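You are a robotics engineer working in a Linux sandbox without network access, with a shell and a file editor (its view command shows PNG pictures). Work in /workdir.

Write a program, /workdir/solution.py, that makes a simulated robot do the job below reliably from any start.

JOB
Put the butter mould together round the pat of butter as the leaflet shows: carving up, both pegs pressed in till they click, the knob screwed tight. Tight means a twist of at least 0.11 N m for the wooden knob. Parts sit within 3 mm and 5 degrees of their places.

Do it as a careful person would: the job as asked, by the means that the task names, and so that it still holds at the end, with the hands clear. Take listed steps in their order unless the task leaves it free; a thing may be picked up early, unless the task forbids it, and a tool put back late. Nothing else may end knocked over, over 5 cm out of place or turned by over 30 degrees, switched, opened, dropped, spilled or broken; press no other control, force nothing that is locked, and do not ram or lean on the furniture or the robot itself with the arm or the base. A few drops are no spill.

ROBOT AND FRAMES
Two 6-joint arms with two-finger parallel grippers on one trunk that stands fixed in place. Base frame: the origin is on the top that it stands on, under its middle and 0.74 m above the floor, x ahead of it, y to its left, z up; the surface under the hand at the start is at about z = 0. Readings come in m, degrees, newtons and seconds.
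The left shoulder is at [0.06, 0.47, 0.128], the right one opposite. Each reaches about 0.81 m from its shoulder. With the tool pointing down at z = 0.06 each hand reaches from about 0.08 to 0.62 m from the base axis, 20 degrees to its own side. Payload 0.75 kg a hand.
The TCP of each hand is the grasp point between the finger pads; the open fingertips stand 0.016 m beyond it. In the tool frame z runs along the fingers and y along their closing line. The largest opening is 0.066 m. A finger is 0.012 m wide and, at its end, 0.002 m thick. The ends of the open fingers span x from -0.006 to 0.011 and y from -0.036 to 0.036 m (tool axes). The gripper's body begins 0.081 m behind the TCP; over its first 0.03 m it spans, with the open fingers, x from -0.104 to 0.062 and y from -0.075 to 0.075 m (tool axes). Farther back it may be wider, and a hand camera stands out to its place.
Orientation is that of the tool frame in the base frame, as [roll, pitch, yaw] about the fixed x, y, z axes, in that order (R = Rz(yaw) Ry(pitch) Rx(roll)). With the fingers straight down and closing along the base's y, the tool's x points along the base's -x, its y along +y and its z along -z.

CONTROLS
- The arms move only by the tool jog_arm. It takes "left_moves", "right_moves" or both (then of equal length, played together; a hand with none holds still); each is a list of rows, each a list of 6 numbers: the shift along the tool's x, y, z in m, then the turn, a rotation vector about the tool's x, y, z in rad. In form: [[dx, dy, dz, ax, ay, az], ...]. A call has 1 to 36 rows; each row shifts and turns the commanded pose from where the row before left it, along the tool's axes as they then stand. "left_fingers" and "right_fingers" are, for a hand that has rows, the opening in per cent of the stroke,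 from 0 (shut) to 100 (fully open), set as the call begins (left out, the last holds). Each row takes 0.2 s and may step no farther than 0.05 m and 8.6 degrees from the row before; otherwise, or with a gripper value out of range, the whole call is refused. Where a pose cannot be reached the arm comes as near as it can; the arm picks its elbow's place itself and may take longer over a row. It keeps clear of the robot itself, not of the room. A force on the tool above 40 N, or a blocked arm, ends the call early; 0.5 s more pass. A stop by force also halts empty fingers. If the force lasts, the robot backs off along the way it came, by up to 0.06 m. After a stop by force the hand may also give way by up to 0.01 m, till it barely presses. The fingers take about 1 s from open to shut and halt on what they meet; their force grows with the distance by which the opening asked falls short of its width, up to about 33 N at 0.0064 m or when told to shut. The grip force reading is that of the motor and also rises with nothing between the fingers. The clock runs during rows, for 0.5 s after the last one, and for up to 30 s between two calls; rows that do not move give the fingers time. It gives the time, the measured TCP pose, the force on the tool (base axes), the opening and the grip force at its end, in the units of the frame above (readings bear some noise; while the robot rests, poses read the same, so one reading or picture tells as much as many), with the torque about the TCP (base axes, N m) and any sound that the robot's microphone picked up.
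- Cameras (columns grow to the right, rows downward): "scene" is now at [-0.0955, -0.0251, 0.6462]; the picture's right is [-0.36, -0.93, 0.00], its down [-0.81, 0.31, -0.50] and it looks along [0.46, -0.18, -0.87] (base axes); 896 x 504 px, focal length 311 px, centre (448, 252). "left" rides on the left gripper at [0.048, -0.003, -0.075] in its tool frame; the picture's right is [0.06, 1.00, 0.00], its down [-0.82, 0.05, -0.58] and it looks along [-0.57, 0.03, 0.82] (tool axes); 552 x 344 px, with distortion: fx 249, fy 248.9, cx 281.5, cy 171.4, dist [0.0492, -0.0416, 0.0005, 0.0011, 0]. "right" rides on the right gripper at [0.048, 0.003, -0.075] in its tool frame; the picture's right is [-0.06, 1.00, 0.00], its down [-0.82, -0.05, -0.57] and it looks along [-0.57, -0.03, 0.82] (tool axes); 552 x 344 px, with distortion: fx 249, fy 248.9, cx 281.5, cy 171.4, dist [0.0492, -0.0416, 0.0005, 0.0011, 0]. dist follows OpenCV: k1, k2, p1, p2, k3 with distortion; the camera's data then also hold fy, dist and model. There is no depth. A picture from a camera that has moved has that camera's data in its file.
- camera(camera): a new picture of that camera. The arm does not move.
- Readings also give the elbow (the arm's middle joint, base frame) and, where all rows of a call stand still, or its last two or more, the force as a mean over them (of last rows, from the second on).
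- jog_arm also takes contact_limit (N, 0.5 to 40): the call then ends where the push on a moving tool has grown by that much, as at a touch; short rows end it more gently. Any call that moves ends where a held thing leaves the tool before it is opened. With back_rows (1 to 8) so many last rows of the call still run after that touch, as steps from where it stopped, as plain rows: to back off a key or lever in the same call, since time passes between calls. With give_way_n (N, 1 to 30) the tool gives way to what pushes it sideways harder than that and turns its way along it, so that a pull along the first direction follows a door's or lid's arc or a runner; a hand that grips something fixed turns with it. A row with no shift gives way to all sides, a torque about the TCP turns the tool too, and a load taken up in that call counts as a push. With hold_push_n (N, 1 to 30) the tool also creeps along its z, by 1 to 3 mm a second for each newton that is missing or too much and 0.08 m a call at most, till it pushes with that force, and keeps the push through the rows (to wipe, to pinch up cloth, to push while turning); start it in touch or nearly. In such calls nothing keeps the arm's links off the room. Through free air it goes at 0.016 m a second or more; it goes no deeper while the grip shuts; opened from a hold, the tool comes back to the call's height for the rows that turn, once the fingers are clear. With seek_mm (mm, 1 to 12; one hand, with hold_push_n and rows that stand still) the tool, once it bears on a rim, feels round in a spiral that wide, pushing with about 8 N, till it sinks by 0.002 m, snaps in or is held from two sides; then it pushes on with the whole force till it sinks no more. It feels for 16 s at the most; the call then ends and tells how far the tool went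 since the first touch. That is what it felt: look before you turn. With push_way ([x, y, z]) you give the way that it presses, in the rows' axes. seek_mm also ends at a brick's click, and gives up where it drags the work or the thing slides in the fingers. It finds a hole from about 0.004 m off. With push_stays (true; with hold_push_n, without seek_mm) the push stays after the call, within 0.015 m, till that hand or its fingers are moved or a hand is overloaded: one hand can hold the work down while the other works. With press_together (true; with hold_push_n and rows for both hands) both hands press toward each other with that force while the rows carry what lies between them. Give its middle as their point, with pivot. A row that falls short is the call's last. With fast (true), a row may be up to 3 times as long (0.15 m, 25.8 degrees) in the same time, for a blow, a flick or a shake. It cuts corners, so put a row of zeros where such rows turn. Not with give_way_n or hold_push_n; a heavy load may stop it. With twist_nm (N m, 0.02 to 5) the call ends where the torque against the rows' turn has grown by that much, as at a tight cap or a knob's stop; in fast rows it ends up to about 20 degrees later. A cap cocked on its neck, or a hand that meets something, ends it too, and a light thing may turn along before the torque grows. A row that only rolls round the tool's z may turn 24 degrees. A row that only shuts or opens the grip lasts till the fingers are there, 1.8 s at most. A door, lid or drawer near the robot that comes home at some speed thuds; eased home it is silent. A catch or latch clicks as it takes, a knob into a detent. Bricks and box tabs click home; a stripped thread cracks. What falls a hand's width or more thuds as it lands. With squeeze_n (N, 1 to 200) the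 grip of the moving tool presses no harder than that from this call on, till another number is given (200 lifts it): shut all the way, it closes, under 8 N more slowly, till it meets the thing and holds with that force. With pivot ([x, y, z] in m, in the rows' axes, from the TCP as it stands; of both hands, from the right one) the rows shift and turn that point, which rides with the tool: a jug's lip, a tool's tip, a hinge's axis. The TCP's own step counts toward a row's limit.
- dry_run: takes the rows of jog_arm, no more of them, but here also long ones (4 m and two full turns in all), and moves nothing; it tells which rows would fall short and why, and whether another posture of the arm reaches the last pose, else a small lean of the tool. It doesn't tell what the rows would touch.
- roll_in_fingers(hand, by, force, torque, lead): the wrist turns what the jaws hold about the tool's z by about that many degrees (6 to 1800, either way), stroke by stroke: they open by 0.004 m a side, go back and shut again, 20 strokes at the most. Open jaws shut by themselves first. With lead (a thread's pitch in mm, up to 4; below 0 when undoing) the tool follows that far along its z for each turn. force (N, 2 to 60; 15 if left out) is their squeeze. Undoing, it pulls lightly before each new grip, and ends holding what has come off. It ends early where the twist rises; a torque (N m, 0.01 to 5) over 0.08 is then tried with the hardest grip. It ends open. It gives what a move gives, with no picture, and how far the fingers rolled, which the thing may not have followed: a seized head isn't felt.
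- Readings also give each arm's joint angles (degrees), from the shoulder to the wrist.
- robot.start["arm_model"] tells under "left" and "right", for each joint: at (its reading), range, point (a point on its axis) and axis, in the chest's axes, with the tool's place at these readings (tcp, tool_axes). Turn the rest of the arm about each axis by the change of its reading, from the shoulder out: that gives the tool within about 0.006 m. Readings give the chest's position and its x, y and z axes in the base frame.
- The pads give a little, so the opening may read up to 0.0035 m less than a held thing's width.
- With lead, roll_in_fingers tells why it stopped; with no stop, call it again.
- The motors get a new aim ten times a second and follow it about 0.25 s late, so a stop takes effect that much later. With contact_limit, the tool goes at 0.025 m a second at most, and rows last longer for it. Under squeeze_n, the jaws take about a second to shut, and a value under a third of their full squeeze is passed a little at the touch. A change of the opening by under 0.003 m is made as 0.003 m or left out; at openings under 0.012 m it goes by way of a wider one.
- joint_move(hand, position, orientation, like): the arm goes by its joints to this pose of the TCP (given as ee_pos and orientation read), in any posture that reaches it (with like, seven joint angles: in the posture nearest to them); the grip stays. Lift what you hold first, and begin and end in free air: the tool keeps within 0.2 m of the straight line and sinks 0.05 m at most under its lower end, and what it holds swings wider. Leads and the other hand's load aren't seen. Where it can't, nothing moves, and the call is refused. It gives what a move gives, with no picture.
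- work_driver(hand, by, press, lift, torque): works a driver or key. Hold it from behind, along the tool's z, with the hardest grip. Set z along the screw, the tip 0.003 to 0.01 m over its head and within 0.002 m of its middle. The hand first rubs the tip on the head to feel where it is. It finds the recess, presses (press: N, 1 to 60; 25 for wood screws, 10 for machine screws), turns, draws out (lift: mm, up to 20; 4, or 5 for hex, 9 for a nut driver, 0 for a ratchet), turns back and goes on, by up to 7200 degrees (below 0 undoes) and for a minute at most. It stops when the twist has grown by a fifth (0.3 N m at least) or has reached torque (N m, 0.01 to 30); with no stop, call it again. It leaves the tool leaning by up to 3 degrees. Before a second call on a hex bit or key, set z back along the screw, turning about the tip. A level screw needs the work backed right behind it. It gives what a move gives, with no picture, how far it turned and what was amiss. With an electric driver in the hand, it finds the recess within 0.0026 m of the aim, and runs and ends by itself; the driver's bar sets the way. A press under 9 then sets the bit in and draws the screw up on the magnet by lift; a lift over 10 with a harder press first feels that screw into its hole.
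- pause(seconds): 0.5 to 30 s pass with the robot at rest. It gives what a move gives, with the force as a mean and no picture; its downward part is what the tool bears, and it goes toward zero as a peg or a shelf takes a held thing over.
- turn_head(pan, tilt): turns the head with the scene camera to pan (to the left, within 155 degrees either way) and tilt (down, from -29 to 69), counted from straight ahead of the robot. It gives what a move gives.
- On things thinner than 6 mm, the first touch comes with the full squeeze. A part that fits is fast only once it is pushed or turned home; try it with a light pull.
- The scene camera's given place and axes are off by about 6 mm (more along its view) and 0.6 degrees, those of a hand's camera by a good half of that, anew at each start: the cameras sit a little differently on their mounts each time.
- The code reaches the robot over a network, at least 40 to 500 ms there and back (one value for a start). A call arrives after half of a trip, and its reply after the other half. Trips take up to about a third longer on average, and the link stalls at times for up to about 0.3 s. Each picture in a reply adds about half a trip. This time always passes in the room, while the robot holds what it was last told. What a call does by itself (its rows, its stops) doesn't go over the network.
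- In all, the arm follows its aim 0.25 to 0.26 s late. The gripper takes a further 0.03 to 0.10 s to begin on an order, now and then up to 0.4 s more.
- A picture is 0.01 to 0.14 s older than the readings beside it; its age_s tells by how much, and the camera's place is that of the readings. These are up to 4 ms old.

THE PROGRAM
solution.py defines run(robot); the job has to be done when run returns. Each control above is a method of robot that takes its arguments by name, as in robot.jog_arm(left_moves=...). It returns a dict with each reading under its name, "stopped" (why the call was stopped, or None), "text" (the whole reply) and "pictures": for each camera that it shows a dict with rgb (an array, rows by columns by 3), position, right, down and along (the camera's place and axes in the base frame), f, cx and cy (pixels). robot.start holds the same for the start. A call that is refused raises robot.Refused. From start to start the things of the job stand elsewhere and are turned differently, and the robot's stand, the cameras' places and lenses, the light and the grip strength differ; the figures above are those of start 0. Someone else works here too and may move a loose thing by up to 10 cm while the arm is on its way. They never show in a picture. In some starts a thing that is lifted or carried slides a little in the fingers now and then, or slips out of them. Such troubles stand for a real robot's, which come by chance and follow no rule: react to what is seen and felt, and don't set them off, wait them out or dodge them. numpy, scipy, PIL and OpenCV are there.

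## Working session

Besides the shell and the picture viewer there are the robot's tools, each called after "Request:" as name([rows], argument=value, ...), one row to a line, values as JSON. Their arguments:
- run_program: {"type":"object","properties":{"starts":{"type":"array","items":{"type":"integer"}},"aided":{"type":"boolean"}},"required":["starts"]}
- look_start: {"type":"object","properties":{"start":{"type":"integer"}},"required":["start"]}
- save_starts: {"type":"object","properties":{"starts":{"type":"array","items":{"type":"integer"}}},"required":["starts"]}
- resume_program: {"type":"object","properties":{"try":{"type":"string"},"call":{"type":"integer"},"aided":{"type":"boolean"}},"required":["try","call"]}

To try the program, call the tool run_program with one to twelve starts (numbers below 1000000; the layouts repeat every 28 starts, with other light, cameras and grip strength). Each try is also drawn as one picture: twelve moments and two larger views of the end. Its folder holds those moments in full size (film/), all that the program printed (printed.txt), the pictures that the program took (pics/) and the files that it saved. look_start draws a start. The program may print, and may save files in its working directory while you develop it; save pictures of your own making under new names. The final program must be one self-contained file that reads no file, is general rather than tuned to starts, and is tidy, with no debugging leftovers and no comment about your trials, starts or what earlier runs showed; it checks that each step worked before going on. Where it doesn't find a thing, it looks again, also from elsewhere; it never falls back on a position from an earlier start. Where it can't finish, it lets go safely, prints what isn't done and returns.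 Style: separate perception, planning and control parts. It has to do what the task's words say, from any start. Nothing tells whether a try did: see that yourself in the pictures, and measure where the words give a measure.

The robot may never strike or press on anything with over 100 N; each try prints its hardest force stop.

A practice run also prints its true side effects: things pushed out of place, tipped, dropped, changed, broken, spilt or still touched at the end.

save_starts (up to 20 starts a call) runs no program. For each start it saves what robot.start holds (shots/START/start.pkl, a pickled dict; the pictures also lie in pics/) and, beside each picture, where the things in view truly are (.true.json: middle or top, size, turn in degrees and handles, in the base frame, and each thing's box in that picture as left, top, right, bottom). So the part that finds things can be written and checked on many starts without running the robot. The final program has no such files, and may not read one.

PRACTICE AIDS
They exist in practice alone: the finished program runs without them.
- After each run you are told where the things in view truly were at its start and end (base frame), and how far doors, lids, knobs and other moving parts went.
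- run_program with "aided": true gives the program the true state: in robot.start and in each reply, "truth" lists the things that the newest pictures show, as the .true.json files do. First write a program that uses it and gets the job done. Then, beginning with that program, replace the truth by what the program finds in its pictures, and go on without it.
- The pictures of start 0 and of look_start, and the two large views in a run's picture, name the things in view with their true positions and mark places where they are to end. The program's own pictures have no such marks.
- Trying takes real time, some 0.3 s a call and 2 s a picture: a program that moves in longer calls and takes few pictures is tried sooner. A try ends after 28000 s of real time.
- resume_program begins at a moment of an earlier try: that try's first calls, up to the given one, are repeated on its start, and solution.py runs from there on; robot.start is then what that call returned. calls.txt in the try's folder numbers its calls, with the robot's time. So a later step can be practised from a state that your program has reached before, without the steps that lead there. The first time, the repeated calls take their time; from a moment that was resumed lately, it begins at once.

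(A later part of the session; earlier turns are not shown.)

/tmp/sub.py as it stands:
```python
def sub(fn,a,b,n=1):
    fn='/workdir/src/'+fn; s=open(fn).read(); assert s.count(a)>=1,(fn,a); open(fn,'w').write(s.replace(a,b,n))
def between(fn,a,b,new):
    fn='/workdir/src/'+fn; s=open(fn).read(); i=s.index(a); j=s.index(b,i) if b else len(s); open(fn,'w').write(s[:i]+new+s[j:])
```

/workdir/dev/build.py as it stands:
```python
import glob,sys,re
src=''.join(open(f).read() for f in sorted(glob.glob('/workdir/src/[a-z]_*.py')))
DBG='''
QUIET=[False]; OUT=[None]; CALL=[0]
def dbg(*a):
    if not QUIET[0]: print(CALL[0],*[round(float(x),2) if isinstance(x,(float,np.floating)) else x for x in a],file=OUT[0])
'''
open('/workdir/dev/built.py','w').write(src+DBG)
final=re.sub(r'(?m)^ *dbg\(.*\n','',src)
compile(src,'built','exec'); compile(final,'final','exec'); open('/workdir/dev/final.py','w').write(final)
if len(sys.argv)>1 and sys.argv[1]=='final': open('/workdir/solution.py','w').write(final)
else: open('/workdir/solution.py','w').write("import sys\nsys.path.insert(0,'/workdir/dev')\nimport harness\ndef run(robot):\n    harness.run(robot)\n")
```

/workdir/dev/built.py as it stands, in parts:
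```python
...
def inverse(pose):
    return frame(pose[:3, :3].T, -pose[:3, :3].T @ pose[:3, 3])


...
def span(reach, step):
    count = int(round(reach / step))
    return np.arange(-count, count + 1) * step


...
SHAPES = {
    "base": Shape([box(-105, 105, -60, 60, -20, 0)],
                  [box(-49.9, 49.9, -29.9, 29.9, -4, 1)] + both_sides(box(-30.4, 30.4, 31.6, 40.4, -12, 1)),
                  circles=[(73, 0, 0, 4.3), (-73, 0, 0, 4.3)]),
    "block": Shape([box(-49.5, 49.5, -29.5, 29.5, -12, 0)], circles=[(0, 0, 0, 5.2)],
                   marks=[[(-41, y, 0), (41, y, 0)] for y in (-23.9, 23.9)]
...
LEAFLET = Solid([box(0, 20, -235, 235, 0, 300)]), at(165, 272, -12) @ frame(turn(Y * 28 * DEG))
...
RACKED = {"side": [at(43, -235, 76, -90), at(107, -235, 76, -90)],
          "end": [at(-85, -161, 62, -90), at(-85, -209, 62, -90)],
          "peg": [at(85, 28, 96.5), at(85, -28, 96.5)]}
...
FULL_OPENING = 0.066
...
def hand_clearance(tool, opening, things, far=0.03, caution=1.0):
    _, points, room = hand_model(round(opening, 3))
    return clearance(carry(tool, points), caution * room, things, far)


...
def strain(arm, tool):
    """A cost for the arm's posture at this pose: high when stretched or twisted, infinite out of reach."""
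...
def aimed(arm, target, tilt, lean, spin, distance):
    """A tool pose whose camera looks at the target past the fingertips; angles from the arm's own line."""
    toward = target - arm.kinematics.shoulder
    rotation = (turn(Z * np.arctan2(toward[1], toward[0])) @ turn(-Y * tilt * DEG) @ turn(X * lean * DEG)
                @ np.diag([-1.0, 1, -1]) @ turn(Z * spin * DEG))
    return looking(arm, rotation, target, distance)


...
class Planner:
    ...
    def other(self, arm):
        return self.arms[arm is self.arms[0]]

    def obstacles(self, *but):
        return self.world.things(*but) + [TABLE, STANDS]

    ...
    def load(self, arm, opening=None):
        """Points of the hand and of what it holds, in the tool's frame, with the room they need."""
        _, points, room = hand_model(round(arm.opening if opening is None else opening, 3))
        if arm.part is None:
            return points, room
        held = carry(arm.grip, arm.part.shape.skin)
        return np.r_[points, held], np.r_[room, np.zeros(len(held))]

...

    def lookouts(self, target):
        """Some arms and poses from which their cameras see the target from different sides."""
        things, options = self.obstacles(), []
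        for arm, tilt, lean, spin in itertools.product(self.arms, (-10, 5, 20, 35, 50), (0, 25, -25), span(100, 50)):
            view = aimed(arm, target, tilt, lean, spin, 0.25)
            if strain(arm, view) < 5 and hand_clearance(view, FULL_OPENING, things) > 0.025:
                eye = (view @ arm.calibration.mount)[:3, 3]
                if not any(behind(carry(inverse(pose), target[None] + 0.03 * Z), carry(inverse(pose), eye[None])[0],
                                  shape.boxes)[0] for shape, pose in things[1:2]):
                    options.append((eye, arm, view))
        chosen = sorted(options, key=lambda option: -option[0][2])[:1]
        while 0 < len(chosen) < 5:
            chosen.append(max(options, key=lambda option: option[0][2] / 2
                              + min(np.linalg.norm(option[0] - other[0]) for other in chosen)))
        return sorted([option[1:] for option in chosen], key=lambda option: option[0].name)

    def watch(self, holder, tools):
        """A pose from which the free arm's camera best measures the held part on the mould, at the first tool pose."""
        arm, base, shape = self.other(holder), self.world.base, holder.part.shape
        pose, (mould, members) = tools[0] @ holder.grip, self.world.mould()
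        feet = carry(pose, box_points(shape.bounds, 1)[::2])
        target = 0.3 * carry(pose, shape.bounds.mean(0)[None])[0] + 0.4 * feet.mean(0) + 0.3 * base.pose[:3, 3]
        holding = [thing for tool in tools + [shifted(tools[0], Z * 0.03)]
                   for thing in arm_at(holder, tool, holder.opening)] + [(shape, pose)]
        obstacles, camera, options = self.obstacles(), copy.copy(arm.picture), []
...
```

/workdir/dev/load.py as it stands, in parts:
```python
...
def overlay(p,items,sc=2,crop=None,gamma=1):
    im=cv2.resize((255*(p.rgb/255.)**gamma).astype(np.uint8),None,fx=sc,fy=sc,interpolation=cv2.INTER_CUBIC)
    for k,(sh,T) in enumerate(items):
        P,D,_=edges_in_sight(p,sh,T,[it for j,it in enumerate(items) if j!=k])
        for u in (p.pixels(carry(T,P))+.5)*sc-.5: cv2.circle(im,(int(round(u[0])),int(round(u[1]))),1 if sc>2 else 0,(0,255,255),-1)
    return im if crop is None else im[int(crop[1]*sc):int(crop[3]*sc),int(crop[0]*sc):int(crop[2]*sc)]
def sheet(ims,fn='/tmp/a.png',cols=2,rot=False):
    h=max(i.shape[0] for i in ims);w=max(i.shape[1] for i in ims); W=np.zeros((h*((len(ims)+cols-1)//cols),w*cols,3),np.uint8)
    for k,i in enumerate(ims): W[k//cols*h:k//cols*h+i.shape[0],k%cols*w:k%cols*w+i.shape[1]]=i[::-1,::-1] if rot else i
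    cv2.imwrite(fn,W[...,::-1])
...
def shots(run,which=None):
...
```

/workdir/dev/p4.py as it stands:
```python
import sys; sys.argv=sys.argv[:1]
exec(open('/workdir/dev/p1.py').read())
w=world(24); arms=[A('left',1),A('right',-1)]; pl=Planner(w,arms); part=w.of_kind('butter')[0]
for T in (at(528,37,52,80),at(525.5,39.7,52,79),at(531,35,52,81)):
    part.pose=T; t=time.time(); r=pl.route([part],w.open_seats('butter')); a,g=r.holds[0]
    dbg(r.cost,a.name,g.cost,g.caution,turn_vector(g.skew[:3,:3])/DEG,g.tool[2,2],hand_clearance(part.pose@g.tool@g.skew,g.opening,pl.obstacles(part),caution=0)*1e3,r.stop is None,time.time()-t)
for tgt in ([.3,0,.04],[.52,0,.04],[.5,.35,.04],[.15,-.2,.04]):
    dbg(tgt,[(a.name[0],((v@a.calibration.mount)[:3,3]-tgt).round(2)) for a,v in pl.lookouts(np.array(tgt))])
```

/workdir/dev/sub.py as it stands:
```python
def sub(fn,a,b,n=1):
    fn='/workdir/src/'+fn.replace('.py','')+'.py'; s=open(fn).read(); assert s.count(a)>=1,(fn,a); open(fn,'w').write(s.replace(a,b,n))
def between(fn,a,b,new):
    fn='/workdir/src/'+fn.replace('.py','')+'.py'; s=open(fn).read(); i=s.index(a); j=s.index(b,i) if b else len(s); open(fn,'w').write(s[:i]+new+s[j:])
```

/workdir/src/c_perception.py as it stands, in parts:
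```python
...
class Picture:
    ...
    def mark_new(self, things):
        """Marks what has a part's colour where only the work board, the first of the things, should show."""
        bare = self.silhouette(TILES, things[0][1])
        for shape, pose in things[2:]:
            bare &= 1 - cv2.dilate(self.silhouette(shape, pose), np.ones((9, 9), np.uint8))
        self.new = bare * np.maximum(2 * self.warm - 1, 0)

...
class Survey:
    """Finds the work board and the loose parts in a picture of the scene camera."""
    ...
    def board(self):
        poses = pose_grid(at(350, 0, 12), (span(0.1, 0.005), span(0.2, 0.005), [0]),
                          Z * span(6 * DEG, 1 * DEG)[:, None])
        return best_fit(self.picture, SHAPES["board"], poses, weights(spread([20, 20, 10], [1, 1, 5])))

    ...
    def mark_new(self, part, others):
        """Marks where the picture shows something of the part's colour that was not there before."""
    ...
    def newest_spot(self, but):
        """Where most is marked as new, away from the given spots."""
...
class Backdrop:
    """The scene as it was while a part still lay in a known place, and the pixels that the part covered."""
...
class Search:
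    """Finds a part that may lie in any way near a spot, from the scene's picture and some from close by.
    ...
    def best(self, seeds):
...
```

```bash
cd /workdir && cat > /tmp/e.py <<'E'
exec(open('/workdir/dev/sub.py').read())
between('f_planning','    def lookouts','    def watch(','''    def lookouts(self, target):
        """Some arms and poses from which their cameras see the target from different sides."""
        things, options = self.obstacles(), []
        for arm, tilt, lean, spin in itertools.product(self.arms, (-10, 5, 20, 35, 50), (0, 25, -25), span(100, 50)):
            view = aimed(arm, target, tilt, lean, spin, 0.25)
            eye = (view @ arm.calibration.mount)[:3, 3] - target
            if eye[2] > 0.14 and strain(arm, view) < 5 and hand_clearance(view, FULL_OPENING, things) > 0.025:
                options.append((eye, arm, view))
        chosen = sorted(options, key=lambda option: -option[0][2])[:1]
        while 0 < len(chosen) < 5:
            chosen.append(max(options, key=lambda one: min(np.linalg.norm(one[0] - other[0]) for other in chosen)))
        return sorted([option[1:] for option in chosen], key=lambda option: option[0].name)

''')
E
python /tmp/e.py; python dev/build.py && python dev/lint.py; python dev/p4.py | tail -4
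cat > dev/q0.py <<'E'
exec(open('/workdir/dev/load.py').read()); import harness
# smoke test of Search on old pictures
sh=shots('050_start33'); ns=sorted(sh)
before=[n for n in ns if sh[n][1] is None and n<145][-1]; after=[n for n in ns if sh[n][1] is None and n>145][0]
job=sh[after][2]; w=job.world; part=[p for p in w.parts if getattr(p,'doubted',0)][0]
def sv(n):
    p=sh[n][0]; s=Survey(p); p.pose=w.board@inverse(s.board().pose)@p.pose; return s
part.pose=w.board@RACKED['side'][0]; part.backdrop=Backdrop(sv(before).picture,part); part.pose=None
s=sv(after); th=[(SHAPES[k],T) for k,T in [('board',w.board)]]+[(LEAFLET[0],w.board@LEAFLET[1])]+[(SHAPES[p.kind],p.pose) for p in w.parts if p.pose is not None]
s.mark_new(part,th); spot=s.newest_spot([]); print(spot)
pics=[sh[n][0] for n in ns if n>after and sh[n][1] is not None][:2]
t=time.time(); se=Search(SHAPES['side'],spot,s.picture,pics,th); print(time.time()-t); f=se.best([]); print(time.time()-t,f.quality)
sheet([np.dstack([(255*x[60:400,200:720]).astype(np.uint8)]*3) for x in (s.picture.new,s.picture.warm)]+[overlay(s.picture,[(SHAPES['side'],f.pose)],1)[60:400,200:720]]+[overlay(p,[(SHAPES['side'],f.pose)],1) for p in pics],cols=3)
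E
python dev/q0.py
```

```text
undefined set()
unused {'STUD'}
long [1824] 2513
    [0.3, 0, 0.04] [('l', array([0.01, 0.01, 0.25])), ('l', array([-0.14,  0.13,  0.16])), ('l', array([0.09, 0.18, 0.15])), ('r', array([-0.14, -0.13,  0.16])), ('r', array([ 0.09, -0.18,  0.15]))]
    [0.52, 0, 0.04] [('l', array([-0.1 ,  0.08,  0.21])), ('l', array([0.07, 0.19, 0.15])), ('r', array([ 0.07, -0.19,  0.15])), ('r', array([-0.14, -0.12,  0.17])), ('r', array([-0.2 ,  0.03,  0.15]))]
    [0.5, 0.35, 0.04] [('l', array([-0.  ,  0.02,  0.25])), ('l', array([-0.13, -0.15,  0.15])), ('l', array([-0.07,  0.19,  0.15])), ('l', array([-0.18,  0.03,  0.17])), ('l', array([-0.  , -0.18,  0.17]))]
    [0.15, -0.2, 0.04] [('l', array([0.17, 0.11, 0.15])), ('l', array([-0.01,  0.18,  0.17])), ('r', array([-0.02,  0.  ,  0.25])), ('r', array([ 0.12, -0.16,  0.15])), ('r', array([-0.05, -0.16,  0.19]))]
[ 0.45 -0.14  0.04]
5.337217807769775
    search [0.3  0.29 0.27 0.21 0.18 0.18 0.16 0.16]
    search [0.32 0.28 0.26 0.24 0.2  0.19 0.18 0.17]
    search [0.34 0.29 0.28 0.28 0.21 0.2  0.2  0.19]
    fuse [1. 1.] [ 0.23  0.05  0.09 -0.01 -0.06 -0.08]
    fuse [0.99 1.  ] [ 0.13 -0.03  0.27 -0.   -0.08 -0.09]
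    polished 0.75/275 0.72/282 [ 1.34  0.56 -1.45 -0.37 -0.93 -1.41]
11.57977843284607 0.7375803968963028
```

View /tmp/a.png

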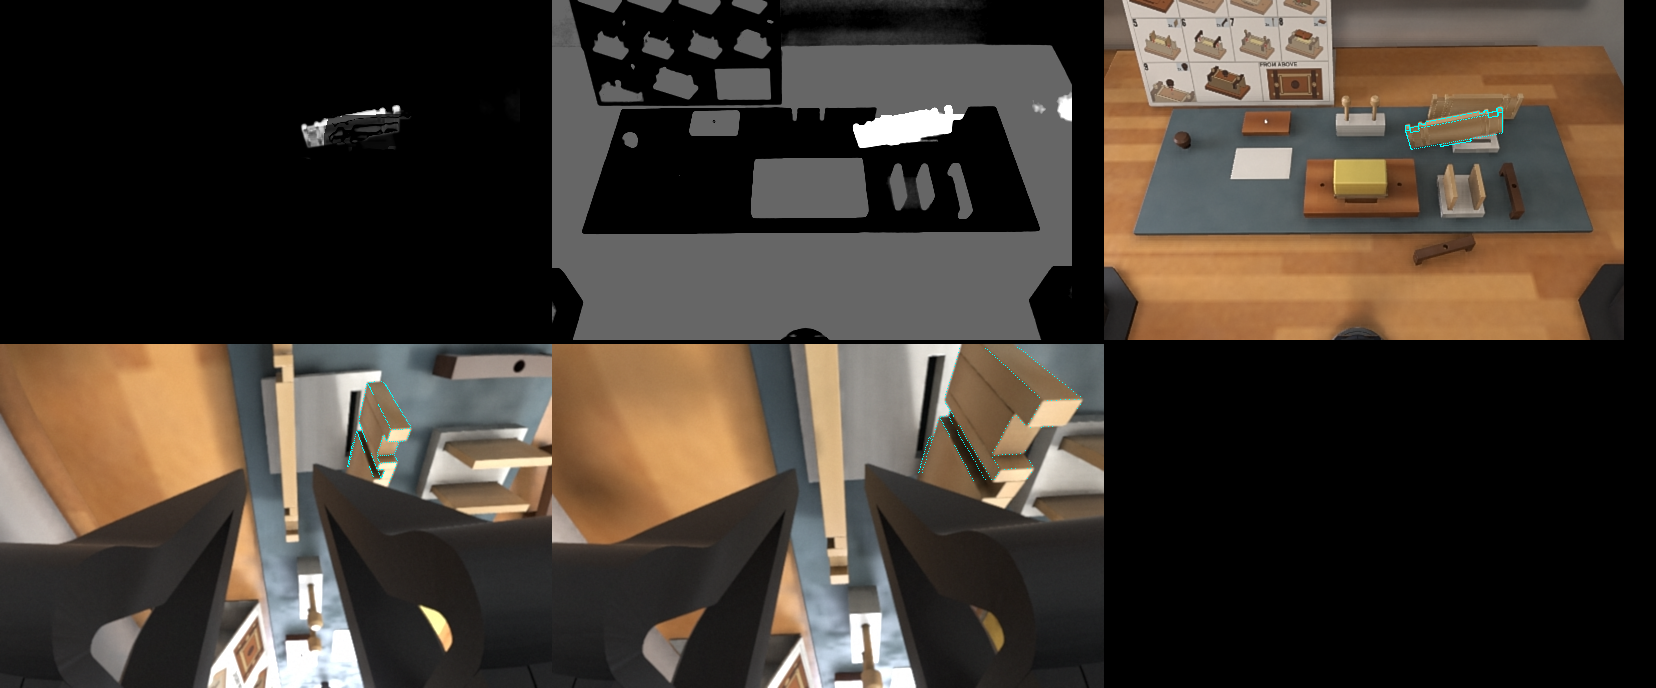

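Request:
run_program(starts=[100,101,102,103,104,105,106,107,108,109,110,111])

```text
start 100: the program ran to its end; ended at 2233 s after 1131 calls; force stops 0; side effects: mould yoke0 is still touched; picture: runs/052_start100/film.png
truly, at the start (base frame, m): butter mould base middle [0.31, -0.045, 0.022], turned -91.0 degrees; carved print block middle [0.238, 0.222, 0.018], turned 101.0 degrees; butter pat middle [0.385, 0.132, 0.034], turned -78.0 degrees; grooved side board middle [0.416, -0.281, 0.052], turned -91.0 degrees; grooved side board middle [0.48, -0.281, 0.052], turned -91.0 degrees; end board middle [0.289, -0.205, 0.043], turned -91.0 degrees; end board middle [0.288, -0.253, 0.043], turned -91.0 degrees; clamp yoke middle [0.202, -0.313, 0.023], turned 92.0 degrees; clamp yoke middle [0.194, -0.136, 0.023], turned 142.0 degrees; press plate middle [0.477, 0.154, 0.022], turned -91.0 degrees; locking peg middle [0.461, -0.018, 0.06], turned -91.0 degrees; locking peg middle [0.46, -0.074, 0.06], turned -91.0 degrees; wooden knob middle [0.443, 0.323, 0.028], turned -24.0 degrees; work board middle [0.375, -0.045, 0.024], turned -91.0 degrees; butter mould leaflet middle [0.645, 0.21, 0.133], turned -90.0 degrees
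truly, at the end (base frame, m): butter mould base middle [0.312, -0.044, 0.022], turned -90.0 degrees; butter pat middle [0.311, -0.045, 0.06], turned 90.0 degrees; grooved side board middle [0.35, -0.046, 0.069], turned -92.0 degrees; grooved side board middle [0.276, -0.045, 0.058], turned -90.0 degrees; end board middle [0.313, 0.009, 0.063], turned -91.0 degrees; end board middle [0.312, -0.1, 0.063], turned -92.0 degrees; clamp yoke middle [0.312, -0.116, 0.095], turned -89.0 degrees; clamp yoke middle [0.201, -0.161, 0.014], turned 179.0 degrees; press plate middle [0.477, 0.154, 0.022], turned -91.0 degrees; locking peg middle [0.461, -0.018, 0.06], turned -91.0 degrees; locking peg middle [0.46, -0.074, 0.06], turned -91.0 degrees; wooden knob middle [0.443, 0.323, 0.028], turned -24.0 degrees; work board middle [0.376, -0.045, 0.024], turned -91.0 degrees; butter mould leaflet middle [0.645, 0.21, 0.133], turned -90.0 degrees
Mishap: dropped on purpose.
Mishap: the butter does not sit in its place.
Mishap: dropped on purpose.
Mishap: the side is nowhere to be seen.
Mishap: the side does not sit in its place.
Mishap: dropped on purpose.
Mishap: dropped on purpose.
Mishap: the yoke finds no way in.
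Mishap: the yoke finds no way in.
Mishap: the yoke finds no way in.
Mishap: the yoke finds no way in.
EXC Trouble('too many mishaps') ['persist:2521']
[last call 1131 real 2347]

start 101: the program ran to its end; ended at 3850 s after 1767 calls; force stops 0; side effects: mould knob is still touched; picture: runs/052_start101/film.png
truly, at the start (base frame, m): butter mould base middle [0.315, 0.083, 0.022], turned 18.0 degrees; carved print block middle [0.11, 0.188, 0.006], turned 23.0 degrees; butter pat middle [0.38, 0.24, 0.034], turned -90.0 degrees; grooved side board middle [0.423, -0.195, 0.052], turned -90.0 degrees; grooved side board middle [0.487, -0.195, 0.052], turned -90.0 degrees; end board middle [0.295, -0.121, 0.043], turned -90.0 degrees; end board middle [0.295, -0.169, 0.043], turned -90.0 degrees; clamp yoke middle [0.193, -0.228, 0.023], turned 124.0 degrees; clamp yoke middle [0.25, -0.344, 0.023], turned 171.0 degrees; press plate middle [0.48, 0.24, 0.022], turned -90.0 degrees; locking peg middle [0.465, 0.068, 0.06], turned -90.0 degrees; locking peg middle [0.465, 0.012, 0.06], turned -90.0 degrees; wooden knob middle [0.371, 0.35, 0.028], turned -117.0 degrees; work board middle [0.38, 0.04, 0.024], turned -90.0 degrees; butter mould leaflet middle [0.645, 0.31, 0.133], turned -90.0 degrees
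truly, at the end (base frame, m): butter mould base middle [0.315, 0.083, 0.022], turned 18.0 degrees; carved print block middle [0.316, 0.084, 0.034], turned -162.0 degrees; butter pat middle [0.318, 0.086, 0.06], turned 18.0 degrees; grooved side board middle [0.304, 0.118, 0.058], turned -162.0 degrees; grooved side board middle [0.326, 0.049, 0.058], turned 18.0 degrees; end board middle [0.367, 0.1, 0.063], turned -162.0 degrees; end board middle [0.263, 0.067, 0.063], turned 18.0 degrees; clamp yoke middle [0.245, 0.061, 0.083], turned -162.0 degrees; clamp yoke middle [0.385, 0.106, 0.083], turned -162.0 degrees; press plate middle [0.316, 0.084, 0.09], turned 17.0 degrees; locking peg middle [0.245, 0.061, 0.068], turned -115.0 degrees; wooden knob middle [0.318, 0.081, 0.117], turned -46.0 degrees; work board middle [0.38, 0.04, 0.024], turned -90.0 degrees; butter mould leaflet middle [0.645, 0.31, 0.133], turned -90.0 degrees
Mishap: dropped on purpose.
Mishap: dropped on purpose.
Mishap: dropped on purpose.
Mishap: dropped on purpose.
Mishap: dropped on purpose.
Mishap: the end cannot be gripped as planned.
Mishap: dropped on purpose.
Mishap: dropped on purpose.
Mishap: the plate does not sit in its place.
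Mishap: the knob does not get tight.
Mishap: the knob does not get tight.
Mishap: the knob does not get tight.
Mishap: the knob does not get tight.
Mishap: the knob does not get tight.
EXC Trouble('too many mishaps') ['persist:2521']
[last call 1767 real 2858]

start 102: the program ran to its end; ended at 1039 s after 508 calls; force stops 0; side effects: none; picture: runs/052_start102/film.png
truly, at the start (base frame, m): butter mould base middle [0.265, -0.01, 0.022], turned -90.0 degrees; carved print block middle [0.152, 0.213, 0.014], turned -49.0 degrees; butter pat middle [0.279, 0.206, 0.034], turned -4.0 degrees; grooved side board middle [0.373, -0.245, 0.052], turned -90.0 degrees; grooved side board middle [0.437, -0.245, 0.052], turned -90.0 degrees; end board middle [0.245, -0.171, 0.043], turned -90.0 degrees; end board middle [0.245, -0.219, 0.043], turned -90.0 degrees; clamp yoke middle [0.142, -0.297, 0.008], turned -166.0 degrees; clamp yoke middle [0.243, -0.365, 0.029], turned 151.0 degrees; press plate middle [0.433, 0.149, 0.022], turned 179.0 degrees; locking peg middle [0.415, 0.018, 0.06], turned -90.0 degrees; locking peg middle [0.415, -0.038, 0.06], turned -90.0 degrees; wooden knob middle [0.279, 0.336, 0.028], turned -173.0 degrees; work board middle [0.33, -0.01, 0.024], turned -90.0 degrees; butter mould leaflet middle [0.595, 0.26, 0.133], turned -90.0 degrees
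truly, at the end (base frame, m): butter mould base middle [0.264, -0.008, 0.022], turned -90.0 degrees; carved print block middle [0.263, -0.007, 0.034], turned -90.0 degrees; butter pat middle [0.262, -0.007, 0.06], turned -90.0 degrees; grooved side board middle [0.3, -0.008, 0.058], turned 90.0 degrees; grooved side board middle [0.227, -0.008, 0.058], turned -90.0 degrees; end board middle [0.264, -0.062, 0.063], turned 90.0 degrees; end board middle [0.244, -0.193, 0.032], turned -92.0 degrees; clamp yoke middle [0.142, -0.297, 0.008], turned -166.0 degrees; clamp yoke middle [0.243, -0.365, 0.029], turned 151.0 degrees; press plate middle [0.433, 0.149, 0.022], turned 179.0 degrees; locking peg middle [0.415, 0.018, 0.06], turned -90.0 degrees; locking peg middle [0.415, -0.038, 0.06], turned -90.0 degrees; wooden knob middle [0.279, 0.336, 0.028], turned -173.0 degrees; butter mould leaflet middle [0.595, 0.26, 0.133], turned -90.0 degrees
Mishap: dropped on purpose.
Mishap: dropped on purpose.
Mishap: dropped on purpose.
Mishap: the side is nowhere to be seen.
Mishap: something is in the way of the right arm.
Mishap: dropped on purpose.
Mishap: the end cannot be gripped as planned.
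Mishap: the hands cannot bring the end to its place.
Mishap: the hands cannot bring the end to its place.
Mishap: the hands cannot bring the end to its place.
Mishap: the hands cannot bring the end to its place.
Mishap: the hands cannot bring the end to its place.
EXC Trouble('too many mishaps') ['persist:2521']
[last call 508 real 1403]

start 103: the program ran to its end; ended at 1001 s after 498 calls; force stops 0; side effects: none; picture: runs/052_start103/film.png
truly, at the start (base frame, m): butter mould base middle [0.265, -0.06, 0.022], turned -90.0 degrees; carved print block middle [0.119, 0.071, 0.006], turned 3.0 degrees; butter pat middle [0.334, 0.159, 0.034], turned 180.0 degrees; grooved side board middle [0.373, -0.295, 0.052], turned -90.0 degrees; grooved side board middle [0.437, -0.295, 0.052], turned -90.0 degrees; end board middle [0.245, -0.221, 0.043], turned -90.0 degrees; end board middle [0.245, -0.269, 0.043], turned -90.0 degrees; clamp yoke middle [0.229, -0.434, 0.029], turned 102.0 degrees; clamp yoke middle [0.143, -0.323, 0.017], turned 153.0 degrees; press plate middle [0.403, 0.065, 0.022], turned 32.0 degrees; locking peg middle [0.415, -0.032, 0.06], turned -90.0 degrees; locking peg middle [0.415, -0.088, 0.06], turned -90.0 degrees; wooden knob middle [0.367, 0.314, 0.028], turned 160.0 degrees; work board middle [0.33, -0.06, 0.024], turned -90.0 degrees; butter mould leaflet middle [0.595, 0.21, 0.133], turned -90.0 degrees
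truly, at the end (base frame, m): butter mould base middle [0.265, -0.06, 0.022], turned -90.0 degrees; butter pat middle [0.263, -0.06, 0.06], turned 90.0 degrees; grooved side board middle [0.351, -0.062, 0.035], turned 91.0 degrees; grooved side board middle [0.229, -0.061, 0.058], turned -90.0 degrees; end board middle [0.266, -0.115, 0.063], turned -90.0 degrees; end board middle [0.244, -0.269, 0.043], turned -90.0 degrees; clamp yoke middle [0.229, -0.434, 0.029], turned 102.0 degrees; clamp yoke middle [0.143, -0.323, 0.017], turned 153.0 degrees; press plate middle [0.403, 0.065, 0.022], turned 33.0 degrees; locking peg middle [0.415, -0.032, 0.06], turned -90.0 degrees; locking peg middle [0.415, -0.088, 0.06], turned -90.0 degrees; wooden knob middle [0.367, 0.314, 0.028], turned 160.0 degrees; butter mould leaflet middle [0.595, 0.21, 0.133], turned -90.0 degrees
Mishap: the right arm was stopped: stopped in row 6 (right hand): the held thing left the tool; the commanded pose is now the measured one.
Mishap: dropped on purpose.
Mishap: dropped on purpose.
Mishap: the end is nowhere to be seen.
Mishap: the end is not where it was.
Mishap: the end is nowhere to be seen.
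Mishap: the hands cannot bring the end to its place.
Mishap: the hands cannot bring the end to its place.
Mishap: the hands cannot bring the end to its place.
EXC Trouble('too many mishaps') ['persist:2521']
[last call 498 real 1383]

start 104: the program ran to its end; ended at 1080 s after 507 calls; force stops 0; side effects: none; picture: runs/052_start104/film.png
truly, at the start (base frame, m): butter mould base middle [0.286, -0.052, 0.022], turned -48.0 degrees; carved print block middle [0.246, 0.267, 0.018], turned -70.0 degrees; butter pat middle [0.366, 0.125, 0.034], turned -92.0 degrees; grooved side board middle [0.396, -0.312, 0.052], turned -92.0 degrees; grooved side board middle [0.46, -0.314, 0.052], turned -92.0 degrees; end board middle [0.27, -0.234, 0.043], turned -92.0 degrees; end board middle [0.269, -0.282, 0.043], turned -92.0 degrees; clamp yoke middle [0.147, -0.302, 0.008], turned -48.0 degrees; clamp yoke middle [0.225, -0.459, 0.023], turned -165.0 degrees; press plate middle [0.463, 0.136, 0.022], turned -151.0 degrees; locking peg middle [0.446, -0.05, 0.06], turned -92.0 degrees; locking peg middle [0.444, -0.106, 0.06], turned -92.0 degrees; wooden knob middle [0.335, 0.313, 0.028], turned -165.0 degrees; work board middle [0.36, -0.075, 0.024], turned -92.0 degrees; butter mould leaflet middle [0.645, 0.21, 0.133], turned -90.0 degrees
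truly, at the end (base frame, m): butter mould base middle [0.286, -0.053, 0.022], turned -49.0 degrees; carved print block middle [0.287, -0.052, 0.034], turned -49.0 degrees; butter pat middle [0.287, -0.053, 0.06], turned 131.0 degrees; grooved side board middle [0.259, -0.076, 0.058], turned -49.0 degrees; grooved side board middle [0.313, -0.028, 0.069], turned -48.0 degrees; end board middle [0.272, -0.234, 0.05], turned -91.0 degrees; end board middle [0.322, -0.093, 0.063], turned -48.0 degrees; clamp yoke middle [0.147, -0.302, 0.008], turned -48.0 degrees; clamp yoke middle [0.225, -0.459, 0.023], turned -165.0 degrees; press plate middle [0.463, 0.136, 0.022], turned -151.0 degrees; locking peg middle [0.446, -0.05, 0.06], turned -92.0 degrees; locking peg middle [0.444, -0.106, 0.06], turned -92.0 degrees; wooden knob middle [0.335, 0.313, 0.028], turned -165.0 degrees
Mishap: dropped on purpose.
Mishap: dropped on purpose.
Mishap: dropped on purpose.
Mishap: the side is nowhere to be seen.
Mishap: dropped on purpose.
Mishap: the end is nowhere to be seen.
Mishap: the hands cannot bring the end to its place.
Mishap: the hands cannot bring the end to its place.
Mishap: the hands cannot bring the end to its place.
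EXC Trouble('too many mishaps') ['persist:2521']
[last call 507 real 1514]

start 105: the program ran to its end; ended at 1327 s after 636 calls; force stops 0; side effects: mould yoke1 is still touched; picture: runs/052_start105/film.png
truly, at the start (base frame, m): butter mould base middle [0.265, -0.01, 0.022], turned -90.0 degrees; carved print block middle [0.1, 0.004, 0.006], turned 99.0 degrees; butter pat middle [0.301, 0.176, 0.034], turned -107.0 degrees; grooved side board middle [0.373, -0.245, 0.052], turned -90.0 degrees; grooved side board middle [0.437, -0.245, 0.052], turned -90.0 degrees; end board middle [0.245, -0.171, 0.043], turned -90.0 degrees; end board middle [0.245, -0.219, 0.043], turned -90.0 degrees; clamp yoke middle [0.25, -0.344, 0.029], turned -44.0 degrees; clamp yoke middle [0.174, -0.382, 0.023], turned -169.0 degrees; press plate middle [0.434, 0.121, 0.022], turned 119.0 degrees; locking peg middle [0.415, 0.018, 0.06], turned -90.0 degrees; locking peg middle [0.415, -0.038, 0.06], turned -90.0 degrees; wooden knob middle [0.339, 0.366, 0.028], turned -52.0 degrees; work board middle [0.33, -0.01, 0.024], turned -90.0 degrees; butter mould leaflet middle [0.595, 0.26, 0.133], turned -90.0 degrees
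truly, at the end (base frame, m): butter mould base middle [0.266, -0.008, 0.022], turned -90.0 degrees; carved print block middle [0.266, -0.008, 0.034], turned 91.0 degrees; butter pat middle [0.265, -0.009, 0.06], turned -89.0 degrees; grooved side board middle [0.302, -0.008, 0.058], turned 90.0 degrees; grooved side board middle [0.23, -0.009, 0.058], turned -90.0 degrees; end board middle [0.266, -0.062, 0.063], turned -90.0 degrees; end board middle [0.266, 0.046, 0.063], turned -90.0 degrees; clamp yoke middle [0.266, -0.082, 0.083], turned -89.0 degrees; clamp yoke middle [0.15, -0.367, 0.019], turned 23.0 degrees; press plate middle [0.434, 0.121, 0.022], turned 119.0 degrees; locking peg middle [0.415, 0.018, 0.06], turned -90.0 degrees; locking peg middle [0.415, -0.038, 0.06], turned -90.0 degrees; wooden knob middle [0.339, 0.366, 0.028], turned -52.0 degrees; butter mould leaflet middle [0.595, 0.26, 0.133], turned -90.0 degrees
Mishap: dropped on purpose.
Mishap: dropped on purpose.
Mishap: dropped on purpose.
Mishap: dropped on purpose.
Mishap: dropped on purpose.
Mishap: dropped on purpose.
Mishap: the hands cannot bring the yoke to its place.
Mishap: the hands cannot bring the yoke to its place.
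Mishap: the hands cannot bring the yoke to its place.
Mishap: the hands cannot bring the yoke to its place.
EXC Trouble('too many mishaps') ['persist:2521']
[last call 636 real 1626]

start 106: the program ran to its end; ended at 219 s after 68 calls; force stops 0; side effects: none; picture: runs/052_start106/film.png
truly, at the start (base frame, m): butter mould base middle [0.312, -0.037, 0.022], turned 93.0 degrees; carved print block middle [0.201, 0.162, 0.012], turned -91.0 degrees; butter pat middle [0.364, 0.155, 0.034], turned -68.0 degrees; grooved side board middle [0.423, -0.295, 0.052], turned -90.0 degrees; grooved side board middle [0.487, -0.295, 0.052], turned -90.0 degrees; end board middle [0.295, -0.221, 0.043], turned -90.0 degrees; end board middle [0.295, -0.269, 0.043], turned -90.0 degrees; clamp yoke middle [0.202, -0.217, 0.017], turned 164.0 degrees; clamp yoke middle [0.214, -0.451, 0.008], turned -158.0 degrees; press plate middle [0.48, 0.14, 0.022], turned -90.0 degrees; locking peg middle [0.465, -0.032, 0.06], turned -90.0 degrees; locking peg middle [0.465, -0.088, 0.06], turned -90.0 degrees; wooden knob middle [0.306, 0.327, 0.028], turned 86.0 degrees; work board middle [0.38, -0.06, 0.024], turned -90.0 degrees; butter mould leaflet middle [0.645, 0.21, 0.133], turned -90.0 degrees
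truly, at the end (base frame, m): butter mould base middle [0.312, -0.037, 0.022], turned 93.0 degrees; carved print block middle [0.201, 0.162, 0.012], turned -91.0 degrees; butter pat middle [0.364, 0.155, 0.034], turned -68.0 degrees; grooved side board middle [0.423, -0.295, 0.052], turned -90.0 degrees; grooved side board middle [0.487, -0.295, 0.052], turned -90.0 degrees; end board middle [0.295, -0.221, 0.043], turned -90.0 degrees; end board middle [0.295, -0.269, 0.043], turned -90.0 degrees; clamp yoke middle [0.202, -0.217, 0.017], turned 164.0 degrees; clamp yoke middle [0.214, -0.451, 0.008], turned -158.0 degrees; press plate middle [0.48, 0.14, 0.022], turned -90.0 degrees; locking peg middle [0.465, -0.032, 0.06], turned -90.0 degrees; locking peg middle [0.465, -0.088, 0.06], turned -90.0 degrees; wooden knob middle [0.306, 0.327, 0.028], turned 86.0 degrees
Mishap: the hands cannot bring the block to its place.
Mishap: the hands cannot bring the block to its place.
Mishap: the hands cannot bring the block to its place.
Mishap: the hands cannot bring the block to its place.
Mishap: the hands cannot bring the block to its place.
EXC Trouble('too many mishaps') ['persist:2521']
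[last call 68 real 568]

start 107: the program ran to its end; ended at 1691 s after 776 calls; force stops 0; side effects: mould yoke1 is still touched; picture: runs/052_start107/film.png
truly, at the start (base frame, m): butter mould base middle [0.306, -0.104, 0.022], turned 169.0 degrees; carved print block middle [0.254, 0.173, 0.018], turned -46.0 degrees; butter pat middle [0.38, 0.14, 0.034], turned -90.0 degrees; grooved side board middle [0.423, -0.295, 0.052], turned -90.0 degrees; grooved side board middle [0.487, -0.295, 0.052], turned -90.0 degrees; end board middle [0.295, -0.221, 0.043], turned -90.0 degrees; end board middle [0.295, -0.269, 0.043], turned -90.0 degrees; clamp yoke middle [0.224, -0.368, 0.023], turned -72.0 degrees; clamp yoke middle [0.279, -0.477, 0.023], turned 163.0 degrees; press plate middle [0.484, 0.09, 0.022], turned -101.0 degrees; locking peg middle [0.465, -0.032, 0.06], turned -90.0 degrees; locking peg middle [0.465, -0.088, 0.06], turned -90.0 degrees; wooden knob middle [0.318, 0.347, 0.028], turned 161.0 degrees; work board middle [0.38, -0.06, 0.024], turned -90.0 degrees; butter mould leaflet middle [0.645, 0.21, 0.133], turned -90.0 degrees
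truly, at the end (base frame, m): butter mould base middle [0.304, -0.1, 0.022], turned 167.0 degrees; carved print block middle [0.305, -0.099, 0.034], turned 167.0 degrees; butter pat middle [0.304, -0.096, 0.06], turned 167.0 degrees; grooved side board middle [0.296, -0.137, 0.058], turned -13.0 degrees; grooved side board middle [0.323, -0.017, 0.029], turned 167.0 degrees; end board middle [0.359, -0.104, 0.063], turned -13.0 degrees; end board middle [0.253, -0.081, 0.063], turned -13.0 degrees; clamp yoke middle [0.228, -0.092, 0.072], turned -12.0 degrees; clamp yoke middle [0.22, -0.078, 0.109], turned 167.0 degrees; press plate middle [0.484, 0.09, 0.022], turned -101.0 degrees; locking peg middle [0.465, -0.032, 0.06], turned -90.0 degrees; locking peg middle [0.465, -0.088, 0.06], turned -90.0 degrees; wooden knob middle [0.318, 0.347, 0.028], turned 161.0 degrees; work board middle [0.38, -0.06, 0.024], turned -90.0 degrees
Mishap: dropped on purpose.
Mishap: the block is nowhere to be seen.
Mishap: dropped on purpose.
Mishap: dropped on purpose.
Mishap: the side is nowhere to be seen.
Mishap: dropped on purpose.
Mishap: the yoke does not sit in its place.
Mishap: the yoke is not to be seen where it should be.
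Mishap: the mould is not to be seen where it should be.
Mishap: something is in the way of the right arm.
EXC Trouble('too many mishaps') ['persist:2521']
[last call 776 real 1837]

start 108: the program ran to its end; ended at 799 s after 375 calls; force stops 0; side effects: none; picture: runs/052_start108/film.png
truly, at the start (base frame, m): butter mould base middle [0.315, 0.09, 0.022], turned -90.0 degrees; carved print block middle [0.217, 0.341, 0.016], turned -107.0 degrees; butter pat middle [0.528, 0.037, 0.032], turned 80.0 degrees; grooved side board middle [0.423, -0.145, 0.052], turned -90.0 degrees; grooved side board middle [0.487, -0.145, 0.052], turned -90.0 degrees; end board middle [0.295, -0.071, 0.043], turned -90.0 degrees; end board middle [0.295, -0.119, 0.043], turned -90.0 degrees; clamp yoke middle [0.191, 0.006, 0.017], turned 172.0 degrees; clamp yoke middle [0.28, -0.351, 0.008], turned 94.0 degrees; press plate middle [0.48, 0.29, 0.022], turned -90.0 degrees; locking peg middle [0.465, 0.118, 0.06], turned -90.0 degrees; locking peg middle [0.465, 0.062, 0.06], turned -90.0 degrees; wooden knob middle [0.358, 0.481, 0.028], turned 157.0 degrees; work board middle [0.38, 0.09, 0.024], turned -90.0 degrees; butter mould leaflet middle [0.645, 0.36, 0.133], turned -90.0 degrees
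truly, at the end (base frame, m): butter mould base middle [0.314, 0.092, 0.022], turned -90.0 degrees; butter pat middle [0.313, 0.091, 0.06], turned 91.0 degrees; grooved side board middle [0.278, 0.092, 0.058], turned -90.0 degrees; grooved side board middle [0.487, -0.145, 0.052], turned -90.0 degrees; end board middle [0.295, -0.071, 0.043], turned -90.0 degrees; end board middle [0.295, -0.119, 0.043], turned -90.0 degrees; clamp yoke middle [0.191, 0.006, 0.017], turned 172.0 degrees; clamp yoke middle [0.28, -0.351, 0.008], turned 94.0 degrees; press plate middle [0.48, 0.29, 0.022], turned -90.0 degrees; locking peg middle [0.465, 0.118, 0.06], turned -90.0 degrees; locking peg middle [0.465, 0.062, 0.06], turned -90.0 degrees; wooden knob middle [0.358, 0.481, 0.028], turned 157.0 degrees; work board middle [0.38, 0.09, 0.024], turned -90.0 degrees; butter mould leaflet middle [0.645, 0.36, 0.133], turned -90.0 degrees
Mishap: dropped on purpose.
Mishap: the butter cannot be gripped as planned.
Mishap: the butter cannot be gripped as planned.
Mishap: the butter does not sit in its place.
Mishap: dropped on purpose.
Mishap: the side is nowhere to be seen.
Mishap: the side is not where it was.
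Mishap: the side is nowhere to be seen.
Mishap: the side is not where it was.
EXC Trouble('too many mishaps') ['persist:2521']
[last call 375 real 1179]

start 109: the program ran to its end; ended at 980 s after 474 calls; force stops 0; side effects: none; picture: runs/052_start109/film.png
truly, at the start (base frame, m): butter mould base middle [0.265, -0.01, 0.022], turned -90.0 degrees; carved print block middle [0.155, 0.061, 0.013], turned -86.0 degrees; butter pat middle [0.33, 0.19, 0.034], turned -90.0 degrees; grooved side board middle [0.373, -0.245, 0.052], turned -90.0 degrees; grooved side board middle [0.437, -0.245, 0.052], turned -90.0 degrees; end board middle [0.245, -0.171, 0.043], turned -90.0 degrees; end board middle [0.245, -0.219, 0.043], turned -90.0 degrees; clamp yoke middle [0.164, -0.277, 0.023], turned 102.0 degrees; clamp yoke middle [0.206, -0.38, 0.029], turned -176.0 degrees; press plate middle [0.43, 0.19, 0.022], turned -90.0 degrees; locking peg middle [0.415, 0.018, 0.06], turned -90.0 degrees; locking peg middle [0.415, -0.038, 0.06], turned -90.0 degrees; wooden knob middle [0.363, 0.298, 0.028], turned 180.0 degrees; work board middle [0.33, -0.01, 0.024], turned -90.0 degrees; butter mould leaflet middle [0.602, 0.265, 0.133], turned -90.0 degrees
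truly, at the end (base frame, m): butter mould base middle [0.264, -0.009, 0.022], turned -90.0 degrees; butter pat middle [0.264, -0.01, 0.06], turned -90.0 degrees; grooved side board middle [0.3, -0.009, 0.058], turned 90.0 degrees; grooved side board middle [0.228, -0.01, 0.058], turned -90.0 degrees; end board middle [0.264, -0.063, 0.063], turned -90.0 degrees; end board middle [0.245, -0.219, 0.043], turned -90.0 degrees; clamp yoke middle [0.164, -0.277, 0.023], turned 102.0 degrees; clamp yoke middle [0.206, -0.38, 0.029], turned -176.0 degrees; press plate middle [0.43, 0.19, 0.022], turned -90.0 degrees; locking peg middle [0.415, 0.018, 0.06], turned -90.0 degrees; locking peg middle [0.415, -0.038, 0.06], turned -90.0 degrees; wooden knob middle [0.363, 0.298, 0.028], turned 180.0 degrees; butter mould leaflet middle [0.602, 0.265, 0.133], turned -90.0 degrees
truly, parts that move: study door latch slides from 0 (shut) to 16 (open) mm: -0 at the start, -0 to -0 on the way, -0 at the end
Mishap: dropped on purpose.
Mishap: the butter is nowhere to be seen.
Mishap: dropped on purpose.
Mishap: the side is nowhere to be seen.
Mishap: dropped on purpose.
Mishap: the end is nowhere to be seen.
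Mishap: the end is not where it was.
Mishap: the end is nowhere to be seen.
Mishap: the end is nowhere to be seen.
Mishap: the end is not where it was.
Mishap: the end is nowhere to be seen.
EXC Trouble('too many mishaps') ['persist:2521']
[last call 474 real 1341]

start 110: the program ran to its end; ended at 980 s after 460 calls; force stops 0; side effects: mould side1 is still touched; picture: runs/052_start110/film.png
truly, at the start (base frame, m): butter mould base middle [0.259, 0.002, 0.022], turned -20.0 degrees; carved print block middle [0.191, 0.332, 0.018], turned -67.0 degrees; butter pat middle [0.329, 0.211, 0.034], turned -175.0 degrees; grooved side board middle [0.367, -0.195, 0.052], turned -90.0 degrees; grooved side board middle [0.431, -0.195, 0.052], turned -90.0 degrees; end board middle [0.239, -0.121, 0.043], turned -90.0 degrees; end board middle [0.239, -0.169, 0.043], turned -90.0 degrees; clamp yoke middle [0.149, -0.225, 0.023], turned 106.0 degrees; clamp yoke middle [0.22, -0.38, 0.023], turned -11.0 degrees; press plate middle [0.423, 0.24, 0.022], turned -90.0 degrees; locking peg middle [0.408, 0.068, 0.06], turned -90.0 degrees; locking peg middle [0.408, 0.012, 0.06], turned -90.0 degrees; wooden knob middle [0.288, 0.312, 0.028], turned -97.0 degrees; work board middle [0.323, 0.04, 0.024], turned -90.0 degrees; butter mould leaflet middle [0.599, 0.292, 0.133], turned -91.0 degrees
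truly, at the end (base frame, m): butter mould base middle [0.259, 0.01, 0.022], turned -22.0 degrees; carved print block middle [0.259, 0.011, 0.034], turned -22.0 degrees; butter pat middle [0.262, 0.021, 0.06], turned 157.0 degrees; grooved side board middle [0.334, -0.122, 0.036], turned -59.0 degrees; grooved side board middle [0.236, -0.01, 0.117], turned -22.0 degrees; end board middle [0.239, -0.121, 0.043], turned -90.0 degrees; end board middle [0.239, -0.169, 0.043], turned -90.0 degrees; clamp yoke middle [0.149, -0.225, 0.023], turned 106.0 degrees; clamp yoke middle [0.22, -0.38, 0.023], turned -11.0 degrees; press plate middle [0.423, 0.24, 0.022], turned -90.0 degrees; locking peg middle [0.408, 0.068, 0.06], turned -90.0 degrees; locking peg middle [0.408, 0.012, 0.06], turned -90.0 degrees; wooden knob middle [0.288, 0.312, 0.028], turned -97.0 degrees; work board middle [0.323, 0.04, 0.024], turned -90.0 degrees
Mishap: dropped on purpose.
Mishap: dropped on purpose.
Mishap: dropped on purpose.
Mishap: the side finds no way in.
Mishap: something is in the way of the left arm.
Mishap: the left arm has no free path.
Mishap: the left arm has no free path.
EXC Trouble('too many mishaps') ['persist:2521']
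[last call 460 real 1524]

start 111: the program ran to its end; ended at 1501 s after 694 calls; force stops 0; side effects: none; picture: runs/052_start111/film.png
truly, at the start (base frame, m): butter mould base middle [0.315, -0.01, 0.022], turned -90.0 degrees; carved print block middle [0.197, 0.017, 0.013], turned 97.0 degrees; butter pat middle [0.38, 0.19, 0.034], turned -90.0 degrees; grooved side board middle [0.423, -0.245, 0.052], turned -90.0 degrees; grooved side board middle [0.487, -0.245, 0.052], turned -90.0 degrees; end board middle [0.295, -0.171, 0.043], turned -90.0 degrees; end board middle [0.295, -0.219, 0.043], turned -90.0 degrees; clamp yoke middle [0.209, -0.204, 0.017], turned -177.0 degrees; clamp yoke middle [0.221, -0.348, 0.023], turned 11.0 degrees; press plate middle [0.493, 0.165, 0.022], turned 75.0 degrees; locking peg middle [0.465, 0.018, 0.06], turned -90.0 degrees; locking peg middle [0.465, -0.038, 0.06], turned -90.0 degrees; wooden knob middle [0.401, 0.337, 0.028], turned -45.0 degrees; work board middle [0.38, -0.01, 0.024], turned -90.0 degrees; butter mould leaflet middle [0.645, 0.26, 0.133], turned -90.0 degrees
truly, at the end (base frame, m): butter mould base middle [0.315, -0.01, 0.022], turned -90.0 degrees; butter pat middle [0.313, -0.01, 0.06], turned 89.0 degrees; grooved side board middle [0.279, -0.01, 0.058], turned -90.0 degrees; grooved side board middle [0.35, -0.01, 0.058], turned 90.0 degrees; end board middle [0.314, 0.044, 0.063], turned 90.0 degrees; end board middle [0.314, -0.064, 0.063], turned -90.0 degrees; clamp yoke middle [0.314, -0.083, 0.083], turned 90.0 degrees; clamp yoke middle [0.315, 0.063, 0.083], turned -90.0 degrees; press plate middle [0.493, 0.165, 0.022], turned 75.0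 degrees; locking peg middle [0.314, 0.063, 0.068], turned -101.0 degrees; locking peg middle [0.466, -0.038, 0.06], turned -70.0 degrees; wooden knob middle [0.401, 0.337, 0.028], turned -45.0 degrees
Mishap: dropped on purpose.
Mishap: dropped on purpose.
Mishap: dropped on purpose.
Mishap: the peg is nowhere to be seen.
Mishap: the peg is not where it was.
Mishap: the peg is nowhere to be seen.
Mishap: the peg is not where it was.
Mishap: the peg is nowhere to be seen.
Mishap: the peg is not where it was.
EXC Trouble('too many mishaps') ['persist:2521']
[last call 694 real 1575]
```

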